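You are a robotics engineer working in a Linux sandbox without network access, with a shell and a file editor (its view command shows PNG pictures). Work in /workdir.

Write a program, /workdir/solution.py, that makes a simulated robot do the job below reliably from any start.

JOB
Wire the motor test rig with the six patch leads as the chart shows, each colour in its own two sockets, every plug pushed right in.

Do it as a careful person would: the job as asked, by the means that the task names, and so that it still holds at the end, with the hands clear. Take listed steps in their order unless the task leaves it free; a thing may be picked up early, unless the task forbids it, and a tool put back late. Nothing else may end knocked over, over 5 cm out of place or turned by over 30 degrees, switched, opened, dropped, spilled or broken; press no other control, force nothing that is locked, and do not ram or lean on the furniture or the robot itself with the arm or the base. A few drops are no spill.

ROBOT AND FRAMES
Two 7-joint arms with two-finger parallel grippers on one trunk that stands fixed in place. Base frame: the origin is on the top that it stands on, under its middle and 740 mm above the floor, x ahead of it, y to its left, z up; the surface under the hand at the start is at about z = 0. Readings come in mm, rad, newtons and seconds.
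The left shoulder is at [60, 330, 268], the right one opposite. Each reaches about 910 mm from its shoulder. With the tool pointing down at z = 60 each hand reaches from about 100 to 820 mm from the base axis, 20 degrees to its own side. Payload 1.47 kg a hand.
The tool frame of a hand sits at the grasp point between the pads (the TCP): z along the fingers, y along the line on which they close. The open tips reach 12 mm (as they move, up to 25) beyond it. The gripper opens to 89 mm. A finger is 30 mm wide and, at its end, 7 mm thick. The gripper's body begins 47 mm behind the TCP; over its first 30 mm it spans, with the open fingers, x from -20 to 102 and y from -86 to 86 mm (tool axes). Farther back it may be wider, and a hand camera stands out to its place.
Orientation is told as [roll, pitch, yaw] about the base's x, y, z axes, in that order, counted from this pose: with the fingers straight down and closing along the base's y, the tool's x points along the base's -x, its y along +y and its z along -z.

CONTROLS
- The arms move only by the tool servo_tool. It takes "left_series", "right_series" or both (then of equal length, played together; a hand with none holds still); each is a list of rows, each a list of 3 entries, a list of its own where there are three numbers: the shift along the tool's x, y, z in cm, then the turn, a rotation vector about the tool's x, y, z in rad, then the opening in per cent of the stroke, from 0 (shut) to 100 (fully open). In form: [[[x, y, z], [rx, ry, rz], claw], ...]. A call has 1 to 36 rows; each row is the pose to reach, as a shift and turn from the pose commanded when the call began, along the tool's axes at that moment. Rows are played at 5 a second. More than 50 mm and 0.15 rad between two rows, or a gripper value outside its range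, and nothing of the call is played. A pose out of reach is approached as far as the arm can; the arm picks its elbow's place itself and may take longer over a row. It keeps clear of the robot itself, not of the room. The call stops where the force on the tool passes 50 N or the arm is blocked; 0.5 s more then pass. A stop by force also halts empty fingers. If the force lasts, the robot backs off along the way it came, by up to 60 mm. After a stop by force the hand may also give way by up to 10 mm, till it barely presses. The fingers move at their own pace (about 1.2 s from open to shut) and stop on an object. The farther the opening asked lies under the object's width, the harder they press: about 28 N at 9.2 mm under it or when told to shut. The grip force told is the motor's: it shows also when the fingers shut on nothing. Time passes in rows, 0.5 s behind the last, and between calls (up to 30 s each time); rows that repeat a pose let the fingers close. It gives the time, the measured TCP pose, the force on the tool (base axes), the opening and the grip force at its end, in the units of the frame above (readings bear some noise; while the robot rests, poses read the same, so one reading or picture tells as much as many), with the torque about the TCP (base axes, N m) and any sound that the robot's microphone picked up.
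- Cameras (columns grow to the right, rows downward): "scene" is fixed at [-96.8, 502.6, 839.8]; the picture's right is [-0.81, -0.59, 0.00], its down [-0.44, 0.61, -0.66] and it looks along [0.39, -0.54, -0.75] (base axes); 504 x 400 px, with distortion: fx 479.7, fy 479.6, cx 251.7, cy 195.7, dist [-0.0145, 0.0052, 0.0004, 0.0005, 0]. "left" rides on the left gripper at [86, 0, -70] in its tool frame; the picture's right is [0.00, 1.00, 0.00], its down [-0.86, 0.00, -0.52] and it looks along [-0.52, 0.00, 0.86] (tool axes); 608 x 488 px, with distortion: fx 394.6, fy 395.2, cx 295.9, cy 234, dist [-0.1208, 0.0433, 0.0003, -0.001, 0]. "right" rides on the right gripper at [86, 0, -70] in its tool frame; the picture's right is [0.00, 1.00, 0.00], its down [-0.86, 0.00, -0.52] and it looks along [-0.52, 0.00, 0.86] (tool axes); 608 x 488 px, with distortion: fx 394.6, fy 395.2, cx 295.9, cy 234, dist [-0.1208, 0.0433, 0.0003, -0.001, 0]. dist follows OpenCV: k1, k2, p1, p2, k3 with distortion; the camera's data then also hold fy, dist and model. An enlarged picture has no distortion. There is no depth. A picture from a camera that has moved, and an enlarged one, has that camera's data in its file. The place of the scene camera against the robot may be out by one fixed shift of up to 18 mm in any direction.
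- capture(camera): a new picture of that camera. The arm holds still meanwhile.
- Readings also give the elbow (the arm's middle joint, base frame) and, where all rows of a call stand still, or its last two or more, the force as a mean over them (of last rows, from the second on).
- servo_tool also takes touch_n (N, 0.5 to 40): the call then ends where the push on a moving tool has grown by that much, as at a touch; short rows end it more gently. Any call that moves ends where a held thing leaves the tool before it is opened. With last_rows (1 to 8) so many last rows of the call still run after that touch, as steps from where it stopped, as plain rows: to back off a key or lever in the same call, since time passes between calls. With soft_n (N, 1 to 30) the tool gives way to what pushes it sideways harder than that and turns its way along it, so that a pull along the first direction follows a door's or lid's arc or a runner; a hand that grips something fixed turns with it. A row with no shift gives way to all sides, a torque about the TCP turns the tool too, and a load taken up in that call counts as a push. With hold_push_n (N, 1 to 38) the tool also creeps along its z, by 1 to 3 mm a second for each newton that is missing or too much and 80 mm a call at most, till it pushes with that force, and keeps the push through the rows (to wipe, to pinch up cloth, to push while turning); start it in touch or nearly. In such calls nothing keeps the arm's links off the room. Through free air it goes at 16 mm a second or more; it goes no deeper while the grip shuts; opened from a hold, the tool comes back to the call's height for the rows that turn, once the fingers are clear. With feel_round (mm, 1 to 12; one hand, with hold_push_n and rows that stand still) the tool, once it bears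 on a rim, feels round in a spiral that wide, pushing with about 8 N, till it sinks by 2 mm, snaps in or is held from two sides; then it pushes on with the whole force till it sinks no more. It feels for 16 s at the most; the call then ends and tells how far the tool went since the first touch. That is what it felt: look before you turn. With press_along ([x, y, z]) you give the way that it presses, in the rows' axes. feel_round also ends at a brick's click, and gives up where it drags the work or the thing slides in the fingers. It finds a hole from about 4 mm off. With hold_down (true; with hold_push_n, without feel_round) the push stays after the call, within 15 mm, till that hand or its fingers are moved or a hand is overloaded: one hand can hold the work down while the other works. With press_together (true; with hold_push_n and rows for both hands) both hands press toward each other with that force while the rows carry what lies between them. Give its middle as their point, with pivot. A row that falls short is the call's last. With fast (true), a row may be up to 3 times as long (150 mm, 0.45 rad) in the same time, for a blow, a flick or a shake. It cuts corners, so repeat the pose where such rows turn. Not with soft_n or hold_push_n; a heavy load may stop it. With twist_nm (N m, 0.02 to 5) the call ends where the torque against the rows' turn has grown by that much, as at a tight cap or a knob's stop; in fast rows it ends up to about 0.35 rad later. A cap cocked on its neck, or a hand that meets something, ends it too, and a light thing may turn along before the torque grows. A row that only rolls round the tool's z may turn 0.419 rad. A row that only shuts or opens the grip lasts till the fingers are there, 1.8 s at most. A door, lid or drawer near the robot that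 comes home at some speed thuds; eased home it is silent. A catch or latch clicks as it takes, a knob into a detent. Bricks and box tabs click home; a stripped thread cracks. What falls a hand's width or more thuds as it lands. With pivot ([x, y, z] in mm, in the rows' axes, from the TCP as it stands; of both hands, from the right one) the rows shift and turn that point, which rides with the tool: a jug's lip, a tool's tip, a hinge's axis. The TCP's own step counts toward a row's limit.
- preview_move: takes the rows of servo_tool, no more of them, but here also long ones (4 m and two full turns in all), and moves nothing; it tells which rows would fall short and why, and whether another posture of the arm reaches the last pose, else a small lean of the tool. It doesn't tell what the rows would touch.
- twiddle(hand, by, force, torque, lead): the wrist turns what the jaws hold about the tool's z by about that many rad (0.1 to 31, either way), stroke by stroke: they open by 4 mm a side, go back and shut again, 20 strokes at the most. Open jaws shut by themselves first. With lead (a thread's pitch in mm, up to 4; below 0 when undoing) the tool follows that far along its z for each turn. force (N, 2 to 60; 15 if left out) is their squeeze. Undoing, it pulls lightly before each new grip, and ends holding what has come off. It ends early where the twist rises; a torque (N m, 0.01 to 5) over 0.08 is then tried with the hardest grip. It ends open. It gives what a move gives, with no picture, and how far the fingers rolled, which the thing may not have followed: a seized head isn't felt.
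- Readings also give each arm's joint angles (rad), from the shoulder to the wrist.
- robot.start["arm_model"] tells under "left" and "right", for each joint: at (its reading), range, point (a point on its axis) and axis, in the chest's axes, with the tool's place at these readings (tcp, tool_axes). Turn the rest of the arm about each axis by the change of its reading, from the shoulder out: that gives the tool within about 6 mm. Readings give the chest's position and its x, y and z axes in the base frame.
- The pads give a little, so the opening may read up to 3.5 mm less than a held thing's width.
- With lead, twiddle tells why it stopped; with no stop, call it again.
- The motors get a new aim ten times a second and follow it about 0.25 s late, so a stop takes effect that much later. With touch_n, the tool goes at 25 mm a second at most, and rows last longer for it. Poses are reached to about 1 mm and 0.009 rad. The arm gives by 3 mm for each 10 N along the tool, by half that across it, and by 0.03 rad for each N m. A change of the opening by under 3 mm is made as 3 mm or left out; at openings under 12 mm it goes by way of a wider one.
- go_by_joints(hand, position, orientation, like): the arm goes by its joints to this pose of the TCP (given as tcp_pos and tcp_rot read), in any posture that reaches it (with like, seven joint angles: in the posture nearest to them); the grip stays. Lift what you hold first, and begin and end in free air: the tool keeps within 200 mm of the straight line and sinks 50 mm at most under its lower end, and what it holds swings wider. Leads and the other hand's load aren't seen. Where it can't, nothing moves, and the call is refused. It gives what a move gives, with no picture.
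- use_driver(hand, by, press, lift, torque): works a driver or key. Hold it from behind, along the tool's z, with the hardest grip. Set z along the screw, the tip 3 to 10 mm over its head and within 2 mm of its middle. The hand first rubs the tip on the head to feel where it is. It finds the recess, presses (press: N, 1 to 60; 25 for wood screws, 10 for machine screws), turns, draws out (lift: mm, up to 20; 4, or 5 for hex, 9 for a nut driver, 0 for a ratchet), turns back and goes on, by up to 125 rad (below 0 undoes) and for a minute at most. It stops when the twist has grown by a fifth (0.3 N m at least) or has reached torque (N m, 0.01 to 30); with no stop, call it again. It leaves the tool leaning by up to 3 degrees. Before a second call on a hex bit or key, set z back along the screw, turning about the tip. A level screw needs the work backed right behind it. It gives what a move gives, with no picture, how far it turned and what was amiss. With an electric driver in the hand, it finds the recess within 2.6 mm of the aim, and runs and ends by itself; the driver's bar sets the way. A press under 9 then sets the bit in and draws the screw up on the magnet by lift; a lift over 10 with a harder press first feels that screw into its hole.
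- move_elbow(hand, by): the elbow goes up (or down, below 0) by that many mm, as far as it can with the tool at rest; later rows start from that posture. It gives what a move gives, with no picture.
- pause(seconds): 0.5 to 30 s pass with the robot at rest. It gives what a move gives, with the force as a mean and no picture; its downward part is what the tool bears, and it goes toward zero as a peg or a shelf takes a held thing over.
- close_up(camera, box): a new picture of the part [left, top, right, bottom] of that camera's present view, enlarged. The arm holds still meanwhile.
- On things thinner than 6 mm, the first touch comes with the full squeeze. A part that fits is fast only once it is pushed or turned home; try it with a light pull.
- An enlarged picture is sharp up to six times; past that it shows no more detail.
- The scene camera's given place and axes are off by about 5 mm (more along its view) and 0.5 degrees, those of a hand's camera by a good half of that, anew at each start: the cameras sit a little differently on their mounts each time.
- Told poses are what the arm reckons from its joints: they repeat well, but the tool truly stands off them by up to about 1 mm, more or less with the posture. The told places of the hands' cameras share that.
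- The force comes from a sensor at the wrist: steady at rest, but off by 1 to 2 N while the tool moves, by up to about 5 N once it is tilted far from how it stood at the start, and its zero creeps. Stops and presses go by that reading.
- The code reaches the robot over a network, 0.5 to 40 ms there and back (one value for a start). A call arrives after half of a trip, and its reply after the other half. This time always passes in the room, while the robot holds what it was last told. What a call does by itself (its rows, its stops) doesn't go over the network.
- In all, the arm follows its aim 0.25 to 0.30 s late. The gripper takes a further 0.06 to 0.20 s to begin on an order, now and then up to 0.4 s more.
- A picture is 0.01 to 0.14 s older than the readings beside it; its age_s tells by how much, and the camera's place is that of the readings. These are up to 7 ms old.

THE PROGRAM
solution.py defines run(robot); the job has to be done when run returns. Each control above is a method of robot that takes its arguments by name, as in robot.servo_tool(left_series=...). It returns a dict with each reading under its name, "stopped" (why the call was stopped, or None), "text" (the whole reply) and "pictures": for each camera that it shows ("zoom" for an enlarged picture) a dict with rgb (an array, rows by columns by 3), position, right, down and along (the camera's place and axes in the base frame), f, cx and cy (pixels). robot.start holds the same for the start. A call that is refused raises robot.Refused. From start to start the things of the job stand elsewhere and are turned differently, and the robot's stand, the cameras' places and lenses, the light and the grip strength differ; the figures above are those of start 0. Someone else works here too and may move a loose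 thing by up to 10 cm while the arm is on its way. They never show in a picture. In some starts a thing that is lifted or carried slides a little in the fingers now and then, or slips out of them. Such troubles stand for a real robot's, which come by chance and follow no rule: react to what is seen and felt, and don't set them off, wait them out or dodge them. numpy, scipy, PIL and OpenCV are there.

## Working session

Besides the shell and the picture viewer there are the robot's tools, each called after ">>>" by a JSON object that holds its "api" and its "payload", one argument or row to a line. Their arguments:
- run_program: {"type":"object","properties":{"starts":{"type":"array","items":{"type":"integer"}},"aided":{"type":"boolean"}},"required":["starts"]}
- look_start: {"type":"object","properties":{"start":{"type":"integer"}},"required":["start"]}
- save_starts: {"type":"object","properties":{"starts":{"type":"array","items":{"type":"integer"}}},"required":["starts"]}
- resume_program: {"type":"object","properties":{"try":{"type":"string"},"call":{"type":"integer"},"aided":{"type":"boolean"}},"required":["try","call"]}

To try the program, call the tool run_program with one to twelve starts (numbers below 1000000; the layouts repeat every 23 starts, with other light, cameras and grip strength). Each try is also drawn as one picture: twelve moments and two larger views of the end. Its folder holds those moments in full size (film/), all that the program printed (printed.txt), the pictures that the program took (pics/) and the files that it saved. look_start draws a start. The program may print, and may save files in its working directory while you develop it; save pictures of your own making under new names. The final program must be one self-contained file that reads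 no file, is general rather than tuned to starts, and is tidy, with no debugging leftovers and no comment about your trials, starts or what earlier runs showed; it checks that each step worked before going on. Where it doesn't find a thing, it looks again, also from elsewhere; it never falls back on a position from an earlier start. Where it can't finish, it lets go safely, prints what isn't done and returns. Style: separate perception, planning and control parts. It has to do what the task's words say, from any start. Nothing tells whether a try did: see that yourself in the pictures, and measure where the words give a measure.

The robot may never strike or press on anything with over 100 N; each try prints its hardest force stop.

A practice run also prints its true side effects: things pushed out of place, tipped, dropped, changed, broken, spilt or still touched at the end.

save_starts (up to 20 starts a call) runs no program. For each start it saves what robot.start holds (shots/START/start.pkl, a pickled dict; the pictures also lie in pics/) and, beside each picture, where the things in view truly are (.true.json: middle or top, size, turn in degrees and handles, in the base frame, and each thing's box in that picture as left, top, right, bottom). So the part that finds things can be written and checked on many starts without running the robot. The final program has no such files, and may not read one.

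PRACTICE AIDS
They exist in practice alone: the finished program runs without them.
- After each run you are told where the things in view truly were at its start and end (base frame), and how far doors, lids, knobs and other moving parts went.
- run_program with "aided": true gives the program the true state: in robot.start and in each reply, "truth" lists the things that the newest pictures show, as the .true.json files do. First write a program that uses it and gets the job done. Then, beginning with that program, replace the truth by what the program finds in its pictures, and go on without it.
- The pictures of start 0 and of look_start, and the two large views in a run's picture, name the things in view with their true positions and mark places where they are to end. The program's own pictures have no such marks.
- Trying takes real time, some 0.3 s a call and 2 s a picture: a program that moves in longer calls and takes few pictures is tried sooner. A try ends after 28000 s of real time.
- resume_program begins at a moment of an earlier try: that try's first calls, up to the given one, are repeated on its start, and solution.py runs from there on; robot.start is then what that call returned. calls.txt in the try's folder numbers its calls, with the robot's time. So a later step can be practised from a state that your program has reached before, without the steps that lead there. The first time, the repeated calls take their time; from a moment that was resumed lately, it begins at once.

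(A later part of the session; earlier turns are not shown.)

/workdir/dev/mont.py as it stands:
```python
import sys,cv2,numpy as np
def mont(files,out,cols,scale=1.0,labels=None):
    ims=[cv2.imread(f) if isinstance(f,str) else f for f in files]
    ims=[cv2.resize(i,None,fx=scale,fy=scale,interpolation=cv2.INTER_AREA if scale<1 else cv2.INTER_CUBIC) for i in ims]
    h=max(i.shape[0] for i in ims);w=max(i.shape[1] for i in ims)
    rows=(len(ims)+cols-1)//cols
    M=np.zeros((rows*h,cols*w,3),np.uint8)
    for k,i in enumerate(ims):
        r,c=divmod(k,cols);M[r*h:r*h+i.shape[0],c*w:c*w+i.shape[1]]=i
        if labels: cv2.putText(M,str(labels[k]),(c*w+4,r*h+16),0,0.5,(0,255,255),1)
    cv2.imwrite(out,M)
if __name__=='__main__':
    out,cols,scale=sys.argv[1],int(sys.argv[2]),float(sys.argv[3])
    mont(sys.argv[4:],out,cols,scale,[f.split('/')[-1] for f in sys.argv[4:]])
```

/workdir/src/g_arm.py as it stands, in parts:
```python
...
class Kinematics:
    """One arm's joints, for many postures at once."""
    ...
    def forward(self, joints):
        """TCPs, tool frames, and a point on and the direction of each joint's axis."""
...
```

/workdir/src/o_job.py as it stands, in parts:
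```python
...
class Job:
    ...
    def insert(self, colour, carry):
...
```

```bash
cd /workdir; cat dev/dbg.py | head -30; cat > /tmp/fitc.py <<'E'
import sys; sys.path.insert(0,'/workdir/dev')
exec(open('/workdir/dev/dbg.py').read())
from scipy.optimize import nnls
np.set_printoptions(precision=2,suppress=True,linewidth=200)
A=[];B=[];info=[]
for s in (0,6,12,14):
    L=pickle.load(open(f'/workdir/runs/026_start{s}/log.pkl','rb')); st=L[0][2]
    seen=set()
    for i,(n,kw,e) in enumerate(L):
        if n=='servo_tool' and kw.get('hold_push_n')==28.0:
            h='left' if 'left_series' in kw else 'right'
            K=Kinematics(st,h); q=np.array(e[h+'_joint angles'])
            key=(h,tuple(np.round(q/0.2)))
            if key in seen: continue
            seen.add(key)
            tcp,tool,pts,ax=K.forward(q[None]); tip=tcp[0]+24*tool[0][:,2]
            J=np.cross(ax[0],tip-pts[0]).T
            F=np.array(e[h+'_ft_force'])-np.array(L[i-1][2][h+'_ft_force'])
            n2,kw2,e2=L[i+1]; sh=tool[0]@(10*np.array(kw2[h+'_series'][-1][0]))
            cmd=np.array(e2[h+'_tcp_pos'])-sh
            d=np.array(e[h+'_tcp_pos'])-cmd
            A.append(J*(J.T@F)); B.append(d); info.append((s,h,q,F,d))
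A=np.vstack(A);B=np.concatenate(B)
c,r=nnls(A*1e-6,B); print(c,r)
for k,(s,h,q,F,d) in enumerate(info): print(s,h,q,F,d,(A*1e-6@c)[3*k:3*k+3])
G=np.array([[1,0]]*4+[[0,1]]*3); c2,r=nnls(A*1e-6@G,B); print(c2,r)
E
python3 /tmp/fitc.py
```

```text
import pickle,glob,time,sys,os
sys.path.insert(0,'/workdir/dev')
from mont import mont
for _f in sorted(glob.glob('/workdir/src/*.py')): exec(compile(open(_f).read(),_f,'exec'))
np.set_printoptions(precision=2,suppress=True,linewidth=200)
def draw_plug(view,plug,im=None,col=(0,255,0)):
    im=view.rgb[...,::-1].copy() if im is None else im
    _,uv,n,l,parts=PlugFitter.outline(PlugFitter.__new__(PlugFitter),view,plug.origin[None],plug.frame[None],1.0)
    for p,w in zip(uv[0],l[0]):
        if w>0: cv2.circle(im,(int(round(p[0])),int(round(p[1]))),1,col,-1)
    return im
def load_run(d):
    """The recorder's log with the pixels put back (lazily)."""
    log=pickle.load(open(d+'/log.pkl','rb')); files=sorted(f for f in glob.glob(d+'/pics/*.png') if not f.split('/')[-1].startswith('000_'))
    k=0
    for name,kw,o in log:
        if isinstance(o,str): continue
        for c,p in o['pictures'].items():
            if name=='start': p['file']=f'{d}/pics/000_{c}.png'
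            elif k<len(files): p['file']=files[k]; k+=1
    return log
def pic(entry):
    p=dict(list(entry[2]['pictures'].values())[0]); p['rgb']=cv2.imread(p['file'])[...,::-1].copy(); return p
def run_views(d):
    """Calibrated views of a recorded run: rig, {log index: View}, log."""
    log=load_run(d); K={h:Kinematics(log[0][2],h) for h in HANDS}; q={}; at={}
    for i,e in enumerate(log):
        if isinstance(e[2],str): continue
        for h in HANDS:
            if h+'_joint angles' in e[2]: q[h]=np.array(e[2][h+'_joint angles'])
[       5.37        2.49        4.19        1.06        0.         10.2  31905355.53] 22.74858572752149
0 left [ 0.69  0.09  0.06  2.35 -0.01  0.69 -2.4 ] [-4.7  4.4 18.3] [ 1.61 -1.28  9.29] [ 3.02 -1.3   8.22]
0 left [ 0.67  0.09  0.07  2.35 -0.01  0.7  -0.82] [-5.3  4.2 18.5] [ 0.67 -1.78  8.59] [ 1.1  -3.26  8.18]
0 left [ 0.55  0.1   0.19  2.35 -0.04  0.69  0.24] [-3.2  3.1 15.9] [ 1.04 -0.72  8.48] [ 4.08 -2.4   7.7 ]
0 left [ 0.37  0.1   0.37  2.35 -0.06  0.7  -0.27] [-4.4  4.8 19. ] [ 1.69 -0.46  8.49] [ 4.05 -1.45  7.78]
0 left [ 0.45  0.1   0.29  2.35 -0.04  0.7  -0.81] [-4.1  5.2 18.9] [ 2.02 -0.17  8.29] [ 3.82 -0.86  8.05]
0 left [ 0.44  0.1   0.3   2.35 -0.04  0.7   0.24] [-4.3  4.9 19. ] [ 1.14 -1.09  8.58] [ 4.71 -0.74  8.13]
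0 left [ 0.14  0.11  0.6   2.35 -0.1   0.69  0.29] [-3.8  4.  18.7] [-0.04 -0.2   8.4 ] [ 4.56 -1.24  6.8 ]
0 left [ 0.13  0.11  0.6   2.36 -0.1   0.69  0.28] [-4.8  3.6 16.7] [ 1.34 -0.51  8.4 ] [ 2.01 -1.77  5.4 ]
0 left [ 0.06  0.12  0.68  2.35 -0.13  0.7   0.31] [-4.8  5.1 20.7] [ 0.32 -1.39  9.11] [ 4.23 -0.29  6.43]
0 left [ 0.14  0.12  0.6   2.35 -0.12  0.7   0.3 ] [-4.7  5.3 20.2] [ 1.29 -1.69  8.8 ] [4.46 0.17 6.72]
0 left [ 0.14  0.12  0.6   2.34 -0.11  0.7   0.3 ] [-5.   5.1 18.6] [ 2.17 -1.12  8.5 ] [3.19 0.21 5.8 ]
0 left [ 0.07  0.13  0.68  2.34 -0.13  0.71  0.32] [-5.   4.9 18.9] [ 1.77 -2.    7.71] [ 2.99 -0.09  5.53]
6 left [ 0.97  0.29 -0.08  2.07  0.03  0.76  0.86] [-3.1  4.  16.8] [ 1.53 -1.1   9.8 ] [ 3.76 -3.98 11.07]
6 left [ 0.91  0.29 -0.02  2.07  0.01  0.77 -0.16] [-4.5  5.2 17.4] [ 0.03 -1.13  9.7 ] [ 2.01 -3.4  10.41]
6 left [ 0.87  0.3   0.01  2.07 -0.    0.77  0.37] [-4.4  5.5 18.2] [ 1.06 -1.03  9.39] [ 2.77 -3.15 10.93]
6 left [ 0.89  0.3   0.    2.07 -0.01  0.77 -0.15] [-2.9  4.  15.7] [ 0.99 -2.09  9.59] [ 3.61 -3.3  10.17]
6 left [ 0.76  0.3   0.13  2.06 -0.06  0.77 -0.12] [-3.4  4.  15.2] [-0.06 -1.76  8.27] [ 2.31 -3.49  9.49]
6 left [ 0.19  0.39  0.74  2.06 -0.37  0.81  0.62] [-3.7  5.2 18.1] [ 0.26 -1.31  8.48] [ 1.72 -3.3   8.06]
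6 left [ 0.02  0.48  0.93  2.05 -0.5   0.86  0.19] [-3.4  5.8 19.3] [ 1.11 -0.62  8.43] [ 1.5  -3.3   7.61]
6 right [-0.26 -0.6   0.59  2.93  0.46  0.78 -0.09] [-2.4  2.1 15.5] [3.06 1.99 7.61] [4.48 1.84 4.05]
6 right [-0.22 -0.58  0.54  2.92  0.42  0.77  2.03] [-6.7 -1.1 22.3] [2.29 1.41 9.31] [ 2.41 -0.03  4.2 ]
6 right [-0.31 -0.61  0.64  2.92  0.5   0.79  0.92] [-5.3 -1.2 21.7] [2.68 0.67 8.81] [ 5.07 -0.73  4.58]
6 right [-0.29 -0.6   0.62  2.92  0.48  0.79 -0.1 ] [-5.4 -1.7 22.1] [1.72 1.34 8.41] [5.02 0.2  4.67]
12 right [ 1.79 -0.5  -1.11  2.69 -0.64  0.79 -1.93] [-3.2 -6.1 23.6] [2.01 1.11 8.34] [2.   3.44 3.92]
12 right [ 1.02 -0.25 -0.3   2.72 -0.12  0.66 -1.26] [-4.1 -5.7 21.3] [2.31 1.15 8.36] [3.09 2.26 5.46]
12 right [ 1.02 -0.25 -0.3   2.73 -0.12  0.66 -1.79] [-3.  -4.6 18.4] [2.12 0.64 7.97] [3.28 2.46 5.06]
12 right [ 1.02 -0.25 -0.3   2.72 -0.12  0.66 -1.79] [-5.1 -4.8 19.3] [1.08 1.09 7.66] [1.61 2.37 4.62]
14 right [-0.82 -0.33  0.74  2.72  0.35  0.7   0.67] [-6.4  1.2 21.6] [ 2.26 -0.96  8.71] [ 3.46 -1.96  4.41]
14 right [-0.69 -0.3   0.6   2.73  0.28  0.68  0.2 ] [-7.6  1.6 21.9] [ 1.95 -1.24  8.73] [ 2.1  -0.61  4.36]
14 right [-0.68 -0.3   0.6   2.73  0.27  0.68  0.2 ] [-7.5  1.2 22. ] [ 2.04 -1.12  8.83] [ 2.24 -1.03  4.48]
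14 right [ 0.1  -0.85 -0.88  2.95 -0.77  0.98 -1.64] [-3.1 -0.8 15.6] [ 1.11 -3.47  6.62] [ 3.25 -2.89  3.42]
14 right [ 0.43 -0.67 -1.02  2.79 -0.74  0.89 -0.47] [-2.2 -0.4 24. ] [ 3.55 -3.25 10.52] [ 8.82 -1.12  6.77]
14 right [ 0.56 -0.81 -1.15  2.77 -0.9   1.01  0.18] [-3.4 -2.5 16.8] [ 2.38 -1.95  7.3 ] [ 3.26 -2.18  3.91]
14 right [ 0.01 -0.45 -0.57  2.84 -0.37  0.72 -0.23] [-7.1  2.5 24. ] [ 1.72 -1.78  9.44] [ 2.77 -0.82  4.81]
[ 1.8  11.15] 24.70983186548161
```

```bash
cd /workdir; cat src/d_plug.py src/b_view.py
```

```text
# ======================================================================
# Perception: the pose of a plug, from its outline
# ======================================================================
# A plug's frame sits where the boot meets the axis: x along the boot, z along the pin.

BODY_RADIUS, BODY_TOP, BODY_FOOT, FACE_RADIUS = 6.0, -15.0, 9.0, 5.2
BODY_MIDDLE = (BODY_TOP + BODY_FOOT) / 2
PIN_RADIUS, PIN_TIP = 1.85, 25.0
BOOT_END = 16.0
CABLE_RADIUS = 1.6
BODY, HEAD, FOOT, BOOT, PIN, DOT, FACE = range(7)
WIDE_REACHES, FINE_REACHES = (2.5, 2.5, 2.0, 2.0, 1.6, 1.6), (1.2, 0.9, 0.7, 0.5, 0.5)


class Plug:
    def __init__(self, origin, frame, score=0.0, evidence=0.0, slides=None):
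        self.origin, self.frame, self.score, self.evidence = np.asarray(origin, float), frame, score, evidence
        self.slides = slides
        self.boot, self.pin = frame[:, 0], frame[:, 2]
        self.tip = self.origin + PIN_TIP * self.pin
        self.boot_end = self.origin + BOOT_END * self.boot
        self.top = self.origin + BODY_TOP * self.pin
        self.middle = self.origin + BODY_MIDDLE * self.pin
        self.tilt = float(np.arccos(np.clip(-self.pin[2], -1, 1)))

    def moved(self, shift):
        return Plug(self.origin + shift, self.frame, self.score, self.evidence, self.slides)

    def seen_from(self, pose):
        """The plug in the axes of the tool at a pose."""
        frame = frames_of(pose)
        return Plug((self.origin - pose[:3]) @ frame, frame.T @ self.frame, self.score)

    def carried_to(self, pose):
        """A plug that is given in the tool's axes, with the tool at a pose."""
        return Plug(carried(pose, self.origin[None])[0], frames_of(pose) @ self.frame, self.score)

    def skin(self):
        """Points on the rims of the body and at the pin's tip."""
        rim = BODY_RADIUS * level(np.arange(24) * np.pi / 12)
        points = np.vstack([rim + (BODY_TOP + 0.7) * UP, rim + (BODY_FOOT - 0.7) * UP, rim / 4 + (PIN_TIP - 1) * UP])
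        return points @ self.frame.T + self.origin


def _passes_cylinder(points, rays, axis, radius, low, high):
    """Whether the lines through the points cut a finite cylinder round a frame axis."""
    across = [i for i in range(3) if i != axis]
    p, d = points[..., across], rays[..., across]
    dd = (d * d).sum(-1) + 1e-9
    middle = -(p * d).sum(-1) / dd
    room = middle ** 2 - ((p * p).sum(-1) - radius ** 2) / dd
    centre = points[..., axis] + middle * rays[..., axis]
    reach = np.sqrt(np.maximum(room, 0)) * np.abs(rays[..., axis])
    return (room > 0) & (centre + reach > low) & (centre - reach < high)


def plug_outline(eyes, step):
    """Outline points, their outward normals, lengths and parts, for camera places in the plug's frame."""
    eyes = eyes[:, None, :]
    pieces = []

    def sides(part, axis, low, high, radii):
        along = np.linspace(low, high, max(2, int((high - low) / step) + 1))
        direction = np.eye(3)[axis]
        spine = along[:, None] * direction
        normal = np.cross(direction, unit(spine - eyes))
        length = np.linalg.norm(normal, axis=-1) * (high - low) / len(along)
        radius = np.linspace(*radii, len(along))[:, None]
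        for sign in (1, -1):
            pieces.append((spine + sign * radius * unit(normal), sign * unit(normal), length, part))

    def rim(part, z, outward, radius, bevel):
        angles = np.linspace(0, 2 * np.pi, max(8, int(2 * np.pi * radius / step)), endpoint=False)
        radial = np.stack([np.cos(angles), np.sin(angles), 0 * angles], -1)
        spine = (radius - bevel) * radial + (z - outward * bevel) * UP
        sight = unit(spine - eyes)
        normal = np.cross(np.cross(UP, radial), sight)
        length = np.linalg.norm(normal, axis=-1) * 2 * np.pi * radius / len(angles)
        normal = unit(normal) * np.sign((normal * (radial + 1e-3 * outward * UP)).sum(-1))[..., None]
        facing = sight[..., 2] * outward < -0.25
        outer = normal[..., 2] * outward > 0
        shown = {DOT: facing, FACE: facing & ~(outer & (np.abs(normal[..., 2]) > 0.05))}.get(part, outer)
        pieces.append((spine + 0.85 * bevel * normal, normal, length * shown, part))

    sides(BODY, 2, BODY_TOP + 1.5, BODY_FOOT - 1.5, (BODY_RADIUS, BODY_RADIUS))
    rim(HEAD, BODY_TOP, -1, BODY_RADIUS, 1.0)
    rim(FOOT, BODY_FOOT, 1, BODY_RADIUS, 1.0)
    sides(BOOT, 0, 7.0, BOOT_END - 0.5, (3.1, 2.35))
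    sides(PIN, 2, BODY_FOOT + 1.0, PIN_TIP - 2.5, (PIN_RADIUS, PIN_RADIUS))
    rim(PIN, PIN_TIP, 1, 1.6, 1.0)
    rim(DOT, BODY_TOP, -1, 2.0, 0.0)
    rim(FACE, BODY_TOP, -1, FACE_RADIUS, 0.0)

    points, normals, lengths = (np.concatenate([p[i] for p in pieces], 1) for i in range(3))
    parts = np.concatenate([np.full(p[0].shape[1], p[3]) for p in pieces])
    rays = unit(points - eyes)
    on_body = _passes_cylinder(points, rays, 2, BODY_RADIUS, BODY_TOP, BODY_FOOT)
    on_boot = _passes_cylinder(points, rays, 0, 3.2, 4.0, BOOT_END)
    on_head = _passes_cylinder(points, rays, 2, BODY_RADIUS + 0.35, BODY_TOP + 1, BODY_TOP + 2)
    from_above = rays[..., 2] > 0
    hidden = np.select([parts <= HEAD, parts == FOOT, parts == BOOT, parts == PIN],
                       [on_boot, on_boot | (on_head & from_above), on_body, on_body & from_above], False)
    return points, normals, lengths * ~hidden, parts


def edge_channels(rgb):
    """Log brightness and two log colour ratios: steps in them don't depend on the light."""
    log = np.log(rgb.astype(np.float32) + 12.0)
    r, g, b = log[..., 0], log[..., 1], log[..., 2]
    return np.dstack([(r + g + b) / 3, 2.0 * (r - g), 1.5 * ((r + g) / 2 - b)])


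class PlugFitter:
    """Lays the plug's outline over one or more views; `possible` tells for each where the plug's colour may be."""

    DIRECTIONS = 8
    INSIDE = np.vstack([grid([-2.5, 2.5], [-2.5, 2.5], [-11, -3, 5]), grid([9, 12, 15], [0], [0])])

    def __init__(self, views, possible, near):
        self.views, self.possible = views, possible
        self.scales = [v.px_per_mm(near) for v in views]
        self.channels = [cv2.GaussianBlur(edge_channels(v.rgb), (0, 0), max(0.7, 0.08 * s))
                         for v, s in zip(views, self.scales)]
        self._edge_maps = {}

    def edge_map(self, i, slack):
        """Edge strength for each direction, spread over `slack` mm, and the map's scale."""
        if (i, slack) not in self._edge_maps:
            shrink = min(1.0, 4.0 / self.scales[i])
            small = cv2.resize(self.channels[i], None, fx=shrink, fy=shrink, interpolation=cv2.INTER_AREA)
            du, dv = cv2.Scharr(small, -1, 1, 0) / 16, cv2.Scharr(small, -1, 0, 1) / 16
            uu, vv, uv = (du * du).sum(-1), (dv * dv).sum(-1), (du * dv).sum(-1)
            angle = 0.5 * np.arctan2(2 * uv, uu - vv)
            strength = np.sqrt(uu + vv)
            strength = strength ** 2 / (strength ** 2 + 0.12 ** 2)
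            radius = slack * self.scales[i] * shrink
            disc = cv2.getStructuringElement(cv2.MORPH_ELLIPSE, (2 * int(radius * 0.7) + 1,) * 2)
            maps = [cv2.GaussianBlur(cv2.dilate((strength * np.cos(angle - a) ** 12).astype(np.float32), disc),
                                     (0, 0), 0.5 * radius)
                    for a in np.arange(self.DIRECTIONS) * np.pi / self.DIRECTIONS]
            self._edge_maps[i, slack] = np.array(maps), shrink
        return self._edge_maps[i, slack]

    def outline(self, view, origins, frames, step):
        eyes = np.einsum("nji,nj->ni", frames, view.position - origins)
        points, normals, lengths, parts = plug_outline(eyes, step)
        points = points @ frames.transpose(0, 2, 1) + origins[:, None]
        uv = view.project(points)
        outward = view.project(points + 0.1 * normals @ frames.transpose(0, 2, 1)) - uv
        return points, uv, unit(outward), lengths * self.telling(points, parts), parts

    def telling(self, points, parts):
        """Which of the outline's points are to be relied on."""
        return parts != FACE

    def colour_share(self, origins, frames):
        """How much of the body and boot has the plug's colour, for many poses."""
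        points = self.INSIDE @ frames.transpose(0, 2, 1) + origins[:, None]
        return np.mean([sample(image, view.project(points)).mean(1) for view, image in zip(self.views, self.possible)], 0)

    def rough_scores(self, origins, frames, slack):
        """Mean edge strength along the outline for many poses."""
        total = np.zeros(len(origins))
        for i, view in enumerate(self.views):
            maps, shrink = self.edge_map(i, slack)
            for a in range(0, len(origins), 2000):
                _, uv, normal, lengths, _ = self.outline(view, origins[a:a + 2000], frames[a:a + 2000], 3.5)
                k = np.round(np.arctan2(normal[..., 1], normal[..., 0]) * self.DIRECTIONS / np.pi).astype(int)
                u = np.clip((uv[..., 0] + 0.5) * shrink, 0, maps.shape[2] - 1).astype(int)
                v = np.clip((uv[..., 1] + 0.5) * shrink, 0, maps.shape[1] - 1).astype(int)
                found = maps[k % self.DIRECTIONS, v, u] * view.contains(uv)
                total[a:a + 2000] += (found * lengths).sum(1) / (lengths.sum(1) + 20)
        return total / len(self.views)

    def nearest_edges(self, i, uv, normal, reach):
        """For each outline point, the offset in mm of the best edge across it, and its strength."""
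        offsets = np.linspace(-reach, reach, 25)
        scale = self.scales[i]
        places = uv[:, None] + offsets[:, None] * scale * normal[:, None]
        half = max(1.0, 0.15 * scale) * normal[:, None]
        step = np.linalg.norm(sample(self.channels[i], places + half) - sample(self.channels[i], places - half), axis=-1)
        merit = np.sqrt(step) * (1 - 0.35 * (offsets / reach) ** 2)
        merit[:, 1:-1] *= (step[:, 1:-1] >= step[:, :-2]) & (step[:, 1:-1] >= step[:, 2:])
        best = merit[:, 1:-1].argmax(1) + 1
        rows = np.arange(len(uv))
        strength = step[rows, best] * (merit[rows, best] > 0)
        return offsets[best], strength ** 2 / (strength ** 2 + 0.07 ** 2)

    def refine(self, origin, frame, prior=None, reaches=WIDE_REACHES + FINE_REACHES):
        """Gauss-Newton steps toward the edges; each view may slide a little. `prior` maps a pose to extra residuals."""
        count = len(self.views)
        slides = np.zeros((count, 2))
        for reach in reaches:
            rows, gaps = [0.8 * np.eye(6 + 2 * count)[6:]], [-0.8 * slides.ravel()]
            for i, view in enumerate(self.views):
                points, uv, normal, lengths = (a[0] for a in self.outline(view, origin[None], frame[None], 1.0)[:4])
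                offset, strength = self.nearest_edges(i, uv + slides[i] * self.scales[i], normal, reach)
                root = np.sqrt(lengths * strength * view.contains(uv, 2) / (1 + (offset / (0.45 * reach)) ** 2))
                shift = np.stack([((view.project(points + 0.1 * e) - uv) * normal).sum(-1) for e in np.eye(3)], -1)
                shift /= 0.1 * self.scales[i]
                rates = [shift, np.cross(points - origin, shift) / 15, np.kron(np.eye(count)[i], normal)]
                rows.append(np.hstack(rates) * root[:, None])
                gaps.append(offset * root)
            if prior is not None:
                now = prior(origin, frame)
                moved = [prior(origin + e[:3], turn(e[3:6] / 15) @ frame) for e in 0.1 * np.eye(6 + 2 * count)]
                rows.append((np.array(moved) - now).T / 0.1)
                gaps.append(-now)
            jacobian, gap = np.vstack(rows), np.concatenate(gaps)
            change = np.linalg.solve(jacobian.T @ jacobian + 0.03 * np.eye(6 + 2 * count), jacobian.T @ gap)
            origin, frame = origin + change[:3], turn(change[3:6] / 15) @ frame
            slides += change[6:].reshape(-1, 2)
        return self.judged(origin[None], frame[None], slides)[0]

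    def judged(self, origins, frames, slides):
        """Plugs with the share of their outline that lies on edges as score, and with all that speaks for them."""
        matched, whole, boot = np.zeros((3, len(origins)))
        for i, view in enumerate(self.views):
            _, uv, normal, lengths, parts = self.outline(view, origins, frames, 1.0)
            uv += slides[i] * self.scales[i]
            tolerance = max(0.35, 1.0 / self.scales[i])
            offset, strength = self.nearest_edges(i, uv.reshape(-1, 2), normal.reshape(-1, 2), 3 * tolerance)
            good = (strength * np.exp(-0.5 * (offset / tolerance) ** 2)).reshape(lengths.shape) * view.contains(uv, 2)
            matched += (good * lengths).sum(1)
            whole += lengths.sum(1)
            inward = sample(self.possible[i], uv - 0.9 * self.scales[i] * normal)
            boot += ((inward - 0.6) * lengths * (parts == BOOT)).sum(1)
        matched *= 0.4 + 0.6 * self.colour_share(origins, frames)
        evidence = (matched - 0.42 * whole + boot - 1.5 * (slides ** 2).sum()) / len(self.views)
        return [Plug(*values, slides) for values in zip(origins, frames, matched / (whole + 10 * len(slides)), evidence)]

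    def best_twin(self, plug, prior=None):
        """The best of the poses that share the plug's body: spun about its axis, or end over end."""
        spins = plug.frame @ turn(np.arange(24)[:, None] * np.pi / 12 * UP)
        for frames in (spins, spins * [1, -1, -1]):
            twins = self.judged(plug.middle - BODY_MIDDLE * frames[:, :, 2], frames, plug.slides)
            twin = max(twins, key=lambda p: p.evidence)
            plug = max(plug, self.refine(twin.origin, twin.frame, prior), key=lambda p: p.evidence)
        return plug

    def best_of(self, origins, frames, slack, tries, prior=None):
        """Refines the best few, mutually different, of many poses and returns the winner."""
        shares = self.colour_share(origins, frames)
        kept = np.argsort(-shares)[:3000]
        origins, frames = origins[kept], frames[kept]
        scores = self.rough_scores(origins, frames, slack) * (0.4 + 0.6 * shares[kept])
        marks = np.hstack([origins + PIN_TIP * frames[:, :, 2], origins + BOOT_END * frames[:, :, 0]])
        plugs = []
        for _ in range(tries):
            k = scores.argmax()
            plugs.append(self.refine(origins[k], frames[k], prior=prior))
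            scores[np.linalg.norm(marks - marks[k], axis=1) < 7.0] = -1
        return max(plugs, key=lambda p: p.evidence)


# ======================================================================
# Perception: pictures
# ======================================================================

def told_place(picture):
    axes = np.column_stack([picture["right"], picture["down"], picture["along"]])
    return np.asarray(picture["position"], float), Rotation.from_matrix(axes).as_matrix()


class View:
    """A picture with its camera; `place` is the camera's position and axes where they are known better than told."""

    def __init__(self, picture, place=None):
        self.rgb = picture["rgb"]
        self.size = np.array(self.rgb.shape[1::-1])
        self.focal = np.array([picture["f"], picture.get("fy", picture["f"])])
        self.centre = np.array([picture["cx"], picture["cy"]])
        self.dist = picture.get("dist")
        self.position, self.axes = place or told_place(picture)

    def _distort(self, xy):
        if self.dist is None:
            return xy
        k1, k2, p1, p2, k3 = self.dist
        x, y = xy[..., 0], xy[..., 1]
        r2 = np.minimum(x * x + y * y, 2.0)
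        gain = 1 + r2 * (k1 + r2 * (k2 + r2 * k3))
        return np.stack([x * gain + 2 * p1 * x * y + p2 * (r2 + 2 * x * x),
                         y * gain + p1 * (r2 + 2 * y * y) + 2 * p2 * x * y], -1)

    def project(self, points):
        local = (np.asarray(points, float) - self.position) @ self.axes
        return self._distort(local[..., :2] / np.maximum(local[..., 2:], 1.0)) * self.focal + self.centre

    def rays(self, uv):
        seen = (np.asarray(uv, float) - self.centre) / self.focal
        xy = seen.copy()
        for _ in range(0 if self.dist is None else 8):
            xy += seen - self._distort(xy)
        return unit(lifted(xy, 1.0) @ self.axes.T)

    def on_plane(self, uv, z):
        rays = self.rays(uv)
        return self.position + rays * ((z - self.position[2]) / rays[..., 2])[..., None]

    def contains(self, uv, margin=0.0):
        return np.all((uv >= margin) & (uv <= self.size - 1 - margin), -1)

    def px_per_mm(self, point):
        return self.focal[0] / ((np.asarray(point) - self.position) @ self.axes[:, 2])
```

```bash
cd /workdir; cat src/e_leads.py src/e_tangle.py
```

```text
# ======================================================================
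# Perception: finding the leads
# ======================================================================

COLOURS = ("red", "black", "white", "yellow", "blue", "green")
GREYS = ("black", "white")
SURE_SCORE = 0.55
LAMP_COLOUR = np.array([1.07, 1.0, 0.9], np.float32)


def disc(radius):
    return cv2.getStructuringElement(cv2.MORPH_ELLIPSE, (2 * max(1, int(round(radius))) + 1,) * 2)


def log_colours(rgb):
    return np.log(np.asarray(rgb, np.float32) / LAMP_COLOUR + 8.0)


def hue_likeness(log):
    """How much each pixel looks like each of the four coloured leads."""
    redness, blueness = log[..., 0] - log[..., 1], log[..., 2] - log[..., 1]
    return {"red": sigmoid((redness - 0.62) / 0.07),
            "yellow": (sigmoid((-blueness - 0.74) / 0.06) * sigmoid((0.3 - np.abs(redness - 0.18)) / 0.04)
                       * sigmoid((log[..., 0] - 4.2) / 0.1)),
            "blue": sigmoid((blueness - 0.46) / 0.035),
            "green": sigmoid((-redness - blueness - 0.5) / 0.08) * sigmoid((-redness - 0.2) / 0.05)}


def lead_maps(view, px_per_mm):
    """For each colour, where a lead of it stands out from its ground, and where one could be at all."""
    log = log_colours(cv2.GaussianBlur(view.rgb, (0, 0), 0.8))
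    salient = hue_likeness(log)
    plain = 1 - np.max(list(salient.values()), 0)
    shrink = min(1.0, 1.5 / px_per_mm)

    def ground(image, operation):
        small = cv2.resize(image, None, fx=shrink, fy=shrink, interpolation=cv2.INTER_AREA)
        return cv2.resize(cv2.morphologyEx(small, operation, disc(11 * px_per_mm * shrink)), image.shape[::-1])

    least, most = log.min(-1), log.max(-1)
    bright = np.percentile(most, 90)
    possible = {**salient, "black": plain * sigmoid((bright - 0.65 - most) / 0.1),
                "white": plain * sigmoid((least - bright + 0.95) / 0.1) * sigmoid((0.42 - (most - least)) / 0.04)}
    salient["black"] = possible["black"] * sigmoid((ground(most, cv2.MORPH_CLOSE) - most - 0.45) / 0.08)
    salient["white"] = possible["white"] * sigmoid((least - ground(least, cv2.MORPH_OPEN) - 0.17) / 0.04)
    return salient, possible


def cast(view, uv, rig, lift=0.0):
    """Where pixels' rays meet the table or what stands on it, all raised by `lift`; and whether that is an upright face."""
    rays = view.rays(uv)
    eye, local = rig.to_local(view.position), rays @ rig.axes
    local = np.where(np.abs(local) < 1e-6, 1e-6, local)
    depth = np.where(local[..., 2] < 0, (lift - eye[2]) / local[..., 2], 1e4)
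    upright = np.zeros(depth.shape, bool)
    for x0, x1, y0, y1, top in SURFACES:
        a, b = (np.array([x0, y0, -1.0]) - eye) / local, (np.array([x1, y1, top + lift]) - eye) / local
        entries = np.minimum(a, b)
        entry = entries.max(-1)
        hit = (entry < np.maximum(a, b).min(-1)) & (entry > 0) & (entry < depth)
        depth, upright = np.where(hit, entry, depth), np.where(hit, entries[..., 2] < entry, upright)
    return view.position + depth[..., None] * rays, upright


def ground_map(view, rig):
    """For each pixel, the point of the table or the rig that it shows, and whether that is on an upright face."""
    coarse = grid(np.arange(0, view.size[1], 4), np.arange(0, view.size[0], 4))[:, ::-1] + 1.5
    ground = np.column_stack(cast(view, coarse, rig)).astype(np.float32)
    return cv2.resize(ground.reshape(-(-view.size[1] // 4), -1, 4), tuple(view.size))


def blobs(view, salient, px_per_mm, most):
    """Pixel places of the strongest spots of about a plug's size."""
    shrink = 1.0 / px_per_mm
    small = cv2.resize(salient, None, fx=shrink, fy=shrink, interpolation=cv2.INTER_AREA)
    inside, around = (cv2.filter2D(small, -1, ring_kernel(*radii, 1.0)) for radii in ((-1, 5.5), (19, 25)))
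    thick = cv2.GaussianBlur(np.clip(inside - 0.55, 0, None), (0, 0), 3.5) * np.clip(1 - 2.0 * around, 0, 1)
    rows, columns = np.nonzero((thick == cv2.dilate(thick, disc(7))) & (thick > 0.035))
    order = np.argsort(-thick[rows, columns])[:most]
    return (np.c_[columns, rows][order] + 0.5) / shrink - 0.5


def plug_frames():
    """Frames spread over all the ways that a plug can lie."""
    frames = []
    for tilt in np.radians([0, 22, 45, 62, 77, 90, 108, 130, 155, 180]):
        for azimuth in np.linspace(0, 2 * np.pi, max(1, int(round(22 * np.sin(tilt)))), endpoint=False):
            pin, side = np.sin(tilt) * level(azimuth) - np.cos(tilt) * UP, level(azimuth + np.pi / 2)
            boots = turn(np.arange(14)[:, None] * np.pi / 7 * pin) @ side
            frames += [np.c_[boot, np.cross(pin, boot), pin] for boot in boots]
    return np.array(frames)


PLUG_FRAMES = plug_frames()


def fit_plug(views, possible, middles, tries):
    """The best fitting plug whose body's middle is near one of the places given."""
    fitter = PlugFitter(views, possible, middles[0])
    frames = np.tile(PLUG_FRAMES, (len(middles), 1, 1))
    origins = np.repeat(middles, len(PLUG_FRAMES), 0) - BODY_MIDDLE * frames[:, :, 2]
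    return fitter.best_twin(fitter.best_twin(fitter.best_of(origins, frames, 1.8, tries)))


def find_plugs(view, room, colours):
    """The plugs that one view shows, roughly placed."""
    rig = room.rig
    scale = view.px_per_mm(cast(view, view.size / 2, rig)[0])
    salient, possible = lead_maps(view, scale)
    salient["black"] = salient["black"] * (1 - ground_map(view, rig)[..., 3])
    plugs = []
    for colour in colours:
        for uv in blobs(view, salient[colour], scale, 8):
            middle = cast(view, uv, rig, BODY_RADIUS)[0]
            if view.contains(uv, 8 * scale) and room.is_open_ground(view.position, middle):
                near = middle + lifted(grid([0, -3, 3], [0, -3, 3]), 0)
                plug = fit_plug([view], [possible[colour]], near, 6)
                plug = plug.moved(view.position + (plug.origin - view.position)
                                  * (middle - view.position)[2] / (plug.middle - view.position)[2] - plug.origin)
                in_socket = np.linalg.norm((rig.to_base(SOCKET_POINTS) - middle)[:, :2], axis=1).min() < 16
                if colour == "black" and (rig.height(middle) == BOARD_Z or in_socket and abs(plug.pin[2]) > 0.8):
                    plug.score -= 0.2
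                plugs.append((colour, plug))
    return plugs


def triangulate(views, salient, near):
    """The middle of the spot of a lead's colour near a place, as two or more views show it."""
    offsets = grid(np.arange(-14, 15, 2), np.arange(-14, 15, 2), np.arange(-24, 37, 2))
    points = near + offsets[near[2] + offsets[:, 2] > 3]
    merit = np.exp(-0.5 * (((points - near) / [25, 25, 45]) ** 2).sum(1))
    for view, image in zip(views, salient):
        scale = view.px_per_mm(near)
        shrink = min(1.0, 2.0 / scale)
        small = cv2.resize(image, None, fx=shrink, fy=shrink, interpolation=cv2.INTER_AREA)
        merit *= sample(cv2.GaussianBlur(small, (0, 0), 5.5 * scale * shrink), view.project(points) * shrink) + 0.05
    return points[merit.argmax()]


def settled(plug, rig):
    """The plug set down on the surface, if it was measured to lie about on it."""
    skin = plug.skin()
    gap = (skin[:, 2] - rig.height(skin, -1.5)).min()
    return plug.moved(-gap * UP) if -3.0 < gap < 1.3 else plug


def near_pose(plug, shift, spin):
    """A prior for the fitter that keeps a plug within about `shift` mm and `spin` rad of a pose."""
    return lambda origin, frame: np.r_[(origin - plug.origin) / shift, turn_between(plug.frame, frame) / spin]


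class HeldPlugFitter(PlugFitter):
    """Fits a plug between the fingers of the tool at a pose, by what shows in the slot between them."""

    INSIDE = 3.6 * level(np.arange(8) * np.pi / 4) + BODY_TOP * UP

    def __init__(self, view, colour, pose):
        super().__init__([view], [lead_maps(view, view.px_per_mm(pose[:3]))[1][colour]], pose[:3])
        self.pose, self.closing, self.parts = pose, frames_of(pose)[:, 1], ()

    def telling(self, points, parts):
        return (np.abs((points - self.pose[:3]) @ self.closing) < 4.6) & np.isin(parts, self.parts)

    def fit_head(self, expected):
        """The plug shifted such that its head fits."""
        self.parts = (HEAD, DOT, FACE)
        shifts = grid(np.arange(-8, 8.1, 0.6), [-0.6, 0.0, 0.6], np.arange(-4, 10, 1.5))
        origins = expected.origin + shifts @ [np.cross(self.closing, expected.pin), self.closing, expected.pin]
        plugs = self.judged(origins, np.tile(expected.frame, (len(origins), 1, 1)), np.zeros((1, 2)))
        best = max(plugs, key=lambda plug: plug.evidence)
        return self.refine(best.origin, best.frame, near_pose(expected, 8.0, 0.005), FINE_REACHES)

    def fit_swing(self, plug):
        """The plug swung about its head such that its foot and pin fit, or else are hidden behind the head."""
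        self.parts = (FOOT, PIN)
        swings = np.radians(np.arange(-25, 25.1, 0.5))
        frames = turn(swings[:, None] * self.closing) @ plug.frame
        origins = plug.top - BODY_TOP * frames[:, :, 2]
        _, uv, normal, lengths, _ = self.outline(self.views[0], origins, frames, 0.7)
        offset, strength = self.nearest_edges(0, uv.reshape(-1, 2), normal.reshape(-1, 2), 0.6)
        good = (strength * np.exp(-0.5 * (offset / 0.25) ** 2)).reshape(lengths.shape)
        best = (((good - 0.25) * lengths).sum(1) - (swings / 0.2) ** 2).argmax()
        return Plug(origins[best], frames[best], plug.score)

    def fit(self, held):
        """The plug in the tool's axes; `held` is how it should sit there."""
        swung = self.fit_swing(self.fit_head(held.carried_to(self.pose)))
        return self.fit_head(swung).seen_from(self.pose)

# ======================================================================
# Perception: what lies round a plug, and which lead lies on which
# ======================================================================

def cable_maps(view, px_per_mm):
    """For each colour, where a lead surely is: shadows and sunlit bench are left out."""
    salient = lead_maps(view, px_per_mm)[0]
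    log = log_colours(cv2.GaussianBlur(view.rgb, (0, 0), 0.8))
    most, least = log.max(-1), log.min(-1)
    dark = sigmoid((np.percentile(most, 70) - 0.85 - most) / 0.08) * sigmoid((0.34 - (most - least)) / 0.03)
    black = cv2.morphologyEx(salient["black"] * dark, cv2.MORPH_CLOSE, disc(1.0 * px_per_mm))
    return {**salient, "black": black, "white": salient["white"] * sigmoid((0.28 - (most - least)) / 0.02)}


def behind_plug(eye, points, plug, margin):
    """Whether each point's line of sight meets the plug, and whether it does so before the point."""
    local, eye = (points - plug.origin) @ plug.frame, (eye - plug.origin) @ plug.frame
    rays = unit(local - eye)
    meets = (_passes_cylinder(local, rays, 2, BODY_RADIUS + margin, BODY_TOP - margin, BODY_FOOT + margin)
             | _passes_cylinder(local, rays, 2, PIN_RADIUS + margin, BODY_FOOT, PIN_TIP + margin)
             | _passes_cylinder(local, rays, 0, 3.0 + margin, 0.0, BOOT_END))
    return meets, meets & (((local - BODY_MIDDLE * UP) * rays).sum(-1) > 0)


class Clutter:
    """The leads round a place as a map of heights, from two or more views; a plug that is named is left out."""

    CELL, REACH = 1.25, 45.0

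    def __init__(self, views, rig, place, colour, plug=None):
        self.low = place[:2] - self.REACH
        ticks = np.arange(0, 2 * self.REACH, self.CELL)
        columns = self.low + grid(ticks, ticks)
        ground = rig.height(columns)
        levels = np.arange(max(ground.min(), place[2] - 45) + CABLE_RADIUS, place[2] + 32, 1.5)
        points = lifted(np.repeat(columns[:, None], len(levels), 1), levels)
        filled = {c: levels > ground[:, None] + 1.0 for c in COLOURS}
        for i, view in enumerate(views):
            scale = view.px_per_mm(place)
            uv = view.project(points) + (scale * plug.slides[i] if plug else 0)
            meets, hidden = behind_plug(view.position, points, plug, 1.0) if plug else np.zeros(2, bool)
            for c, image in cable_maps(view, scale).items():
                image = cv2.dilate(cv2.erode(image, disc(0.7 * scale)), disc((1.3 if i else 0.7) * scale))
                there = (sample(image, uv) > 0.5) & view.contains(uv) & ~(meets if c in (colour, *GREYS) else hidden)
                filled[c] &= there | (hidden & (i > 0))
        self.points = {c: points[filled[c]] for c in COLOURS}
        if plug:
            filled[colour] &= np.linalg.norm(points - plug.boot_end - 2 * plug.boot, axis=-1) > 8
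        self.tops = (np.any(list(filled.values()), 0) * levels).max(1).reshape(len(ticks), -1).astype(np.float32)

    def heights(self, points, margin):
        """The height of the highest lead within `margin` of each point; zero where there is none."""
        tops = np.pad(cv2.dilate(self.tops, disc(margin / self.CELL)) if margin else self.tops, 1)
        cells = np.clip(np.round((points[..., :2] - self.low) / self.CELL).astype(int) + 1, 0, len(tops) - 1)
        return tops[cells[..., 0], cells[..., 1]]


def loose_leads(view, room, colours):
    """The points where a view shows leads, by colour, and the pairs (upper, lower) where one cuts across another."""
    shrink = 2.0 / view.px_per_mm(cast(view, view.size / 2, room.rig)[0])

    def small(image):
        return cv2.resize(image, None, fx=shrink, fy=shrink, interpolation=cv2.INTER_AREA)

    ground, maps = small(ground_map(view, room.rig)), cable_maps(view, 2.0 / shrink)
    local = room.rig.to_local(ground[..., :3])
    bench = ~within(TRAY, local) & (local[..., 1] > SIDE_WALL_Y) & (room.chart.distance(ground[..., :3]) > 5)
    plain = bench & (ground[..., 3] < 0.1) & ~within(BOARD, local, 4)
    masks = {c: ndimage.binary_opening((small(maps[c]) > 0.5) & (plain if c in GREYS else bench), disc(1)) for c in colours}
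    pairs = set()
    for lower, mask in masks.items():
        bridged = np.zeros(mask.shape, bool)
        for way in level(np.arange(12) * np.pi / 12)[:, :2]:
            for gap in (6, 10, 16):
                steps = [np.round(sign * (gap + more) * way).astype(int) for sign in (1, -1) for more in (0, 4, 8)]
                bridged |= np.all([np.roll(mask, step, (0, 1)) for step in steps], 0)
        pairs |= {(upper, lower) for upper in masks if upper != lower and (bridged & masks[upper]).sum() > 12}
    return {c: ground[::5, ::5, :3][mask[::5, ::5]] for c, mask in masks.items()}, pairs
```

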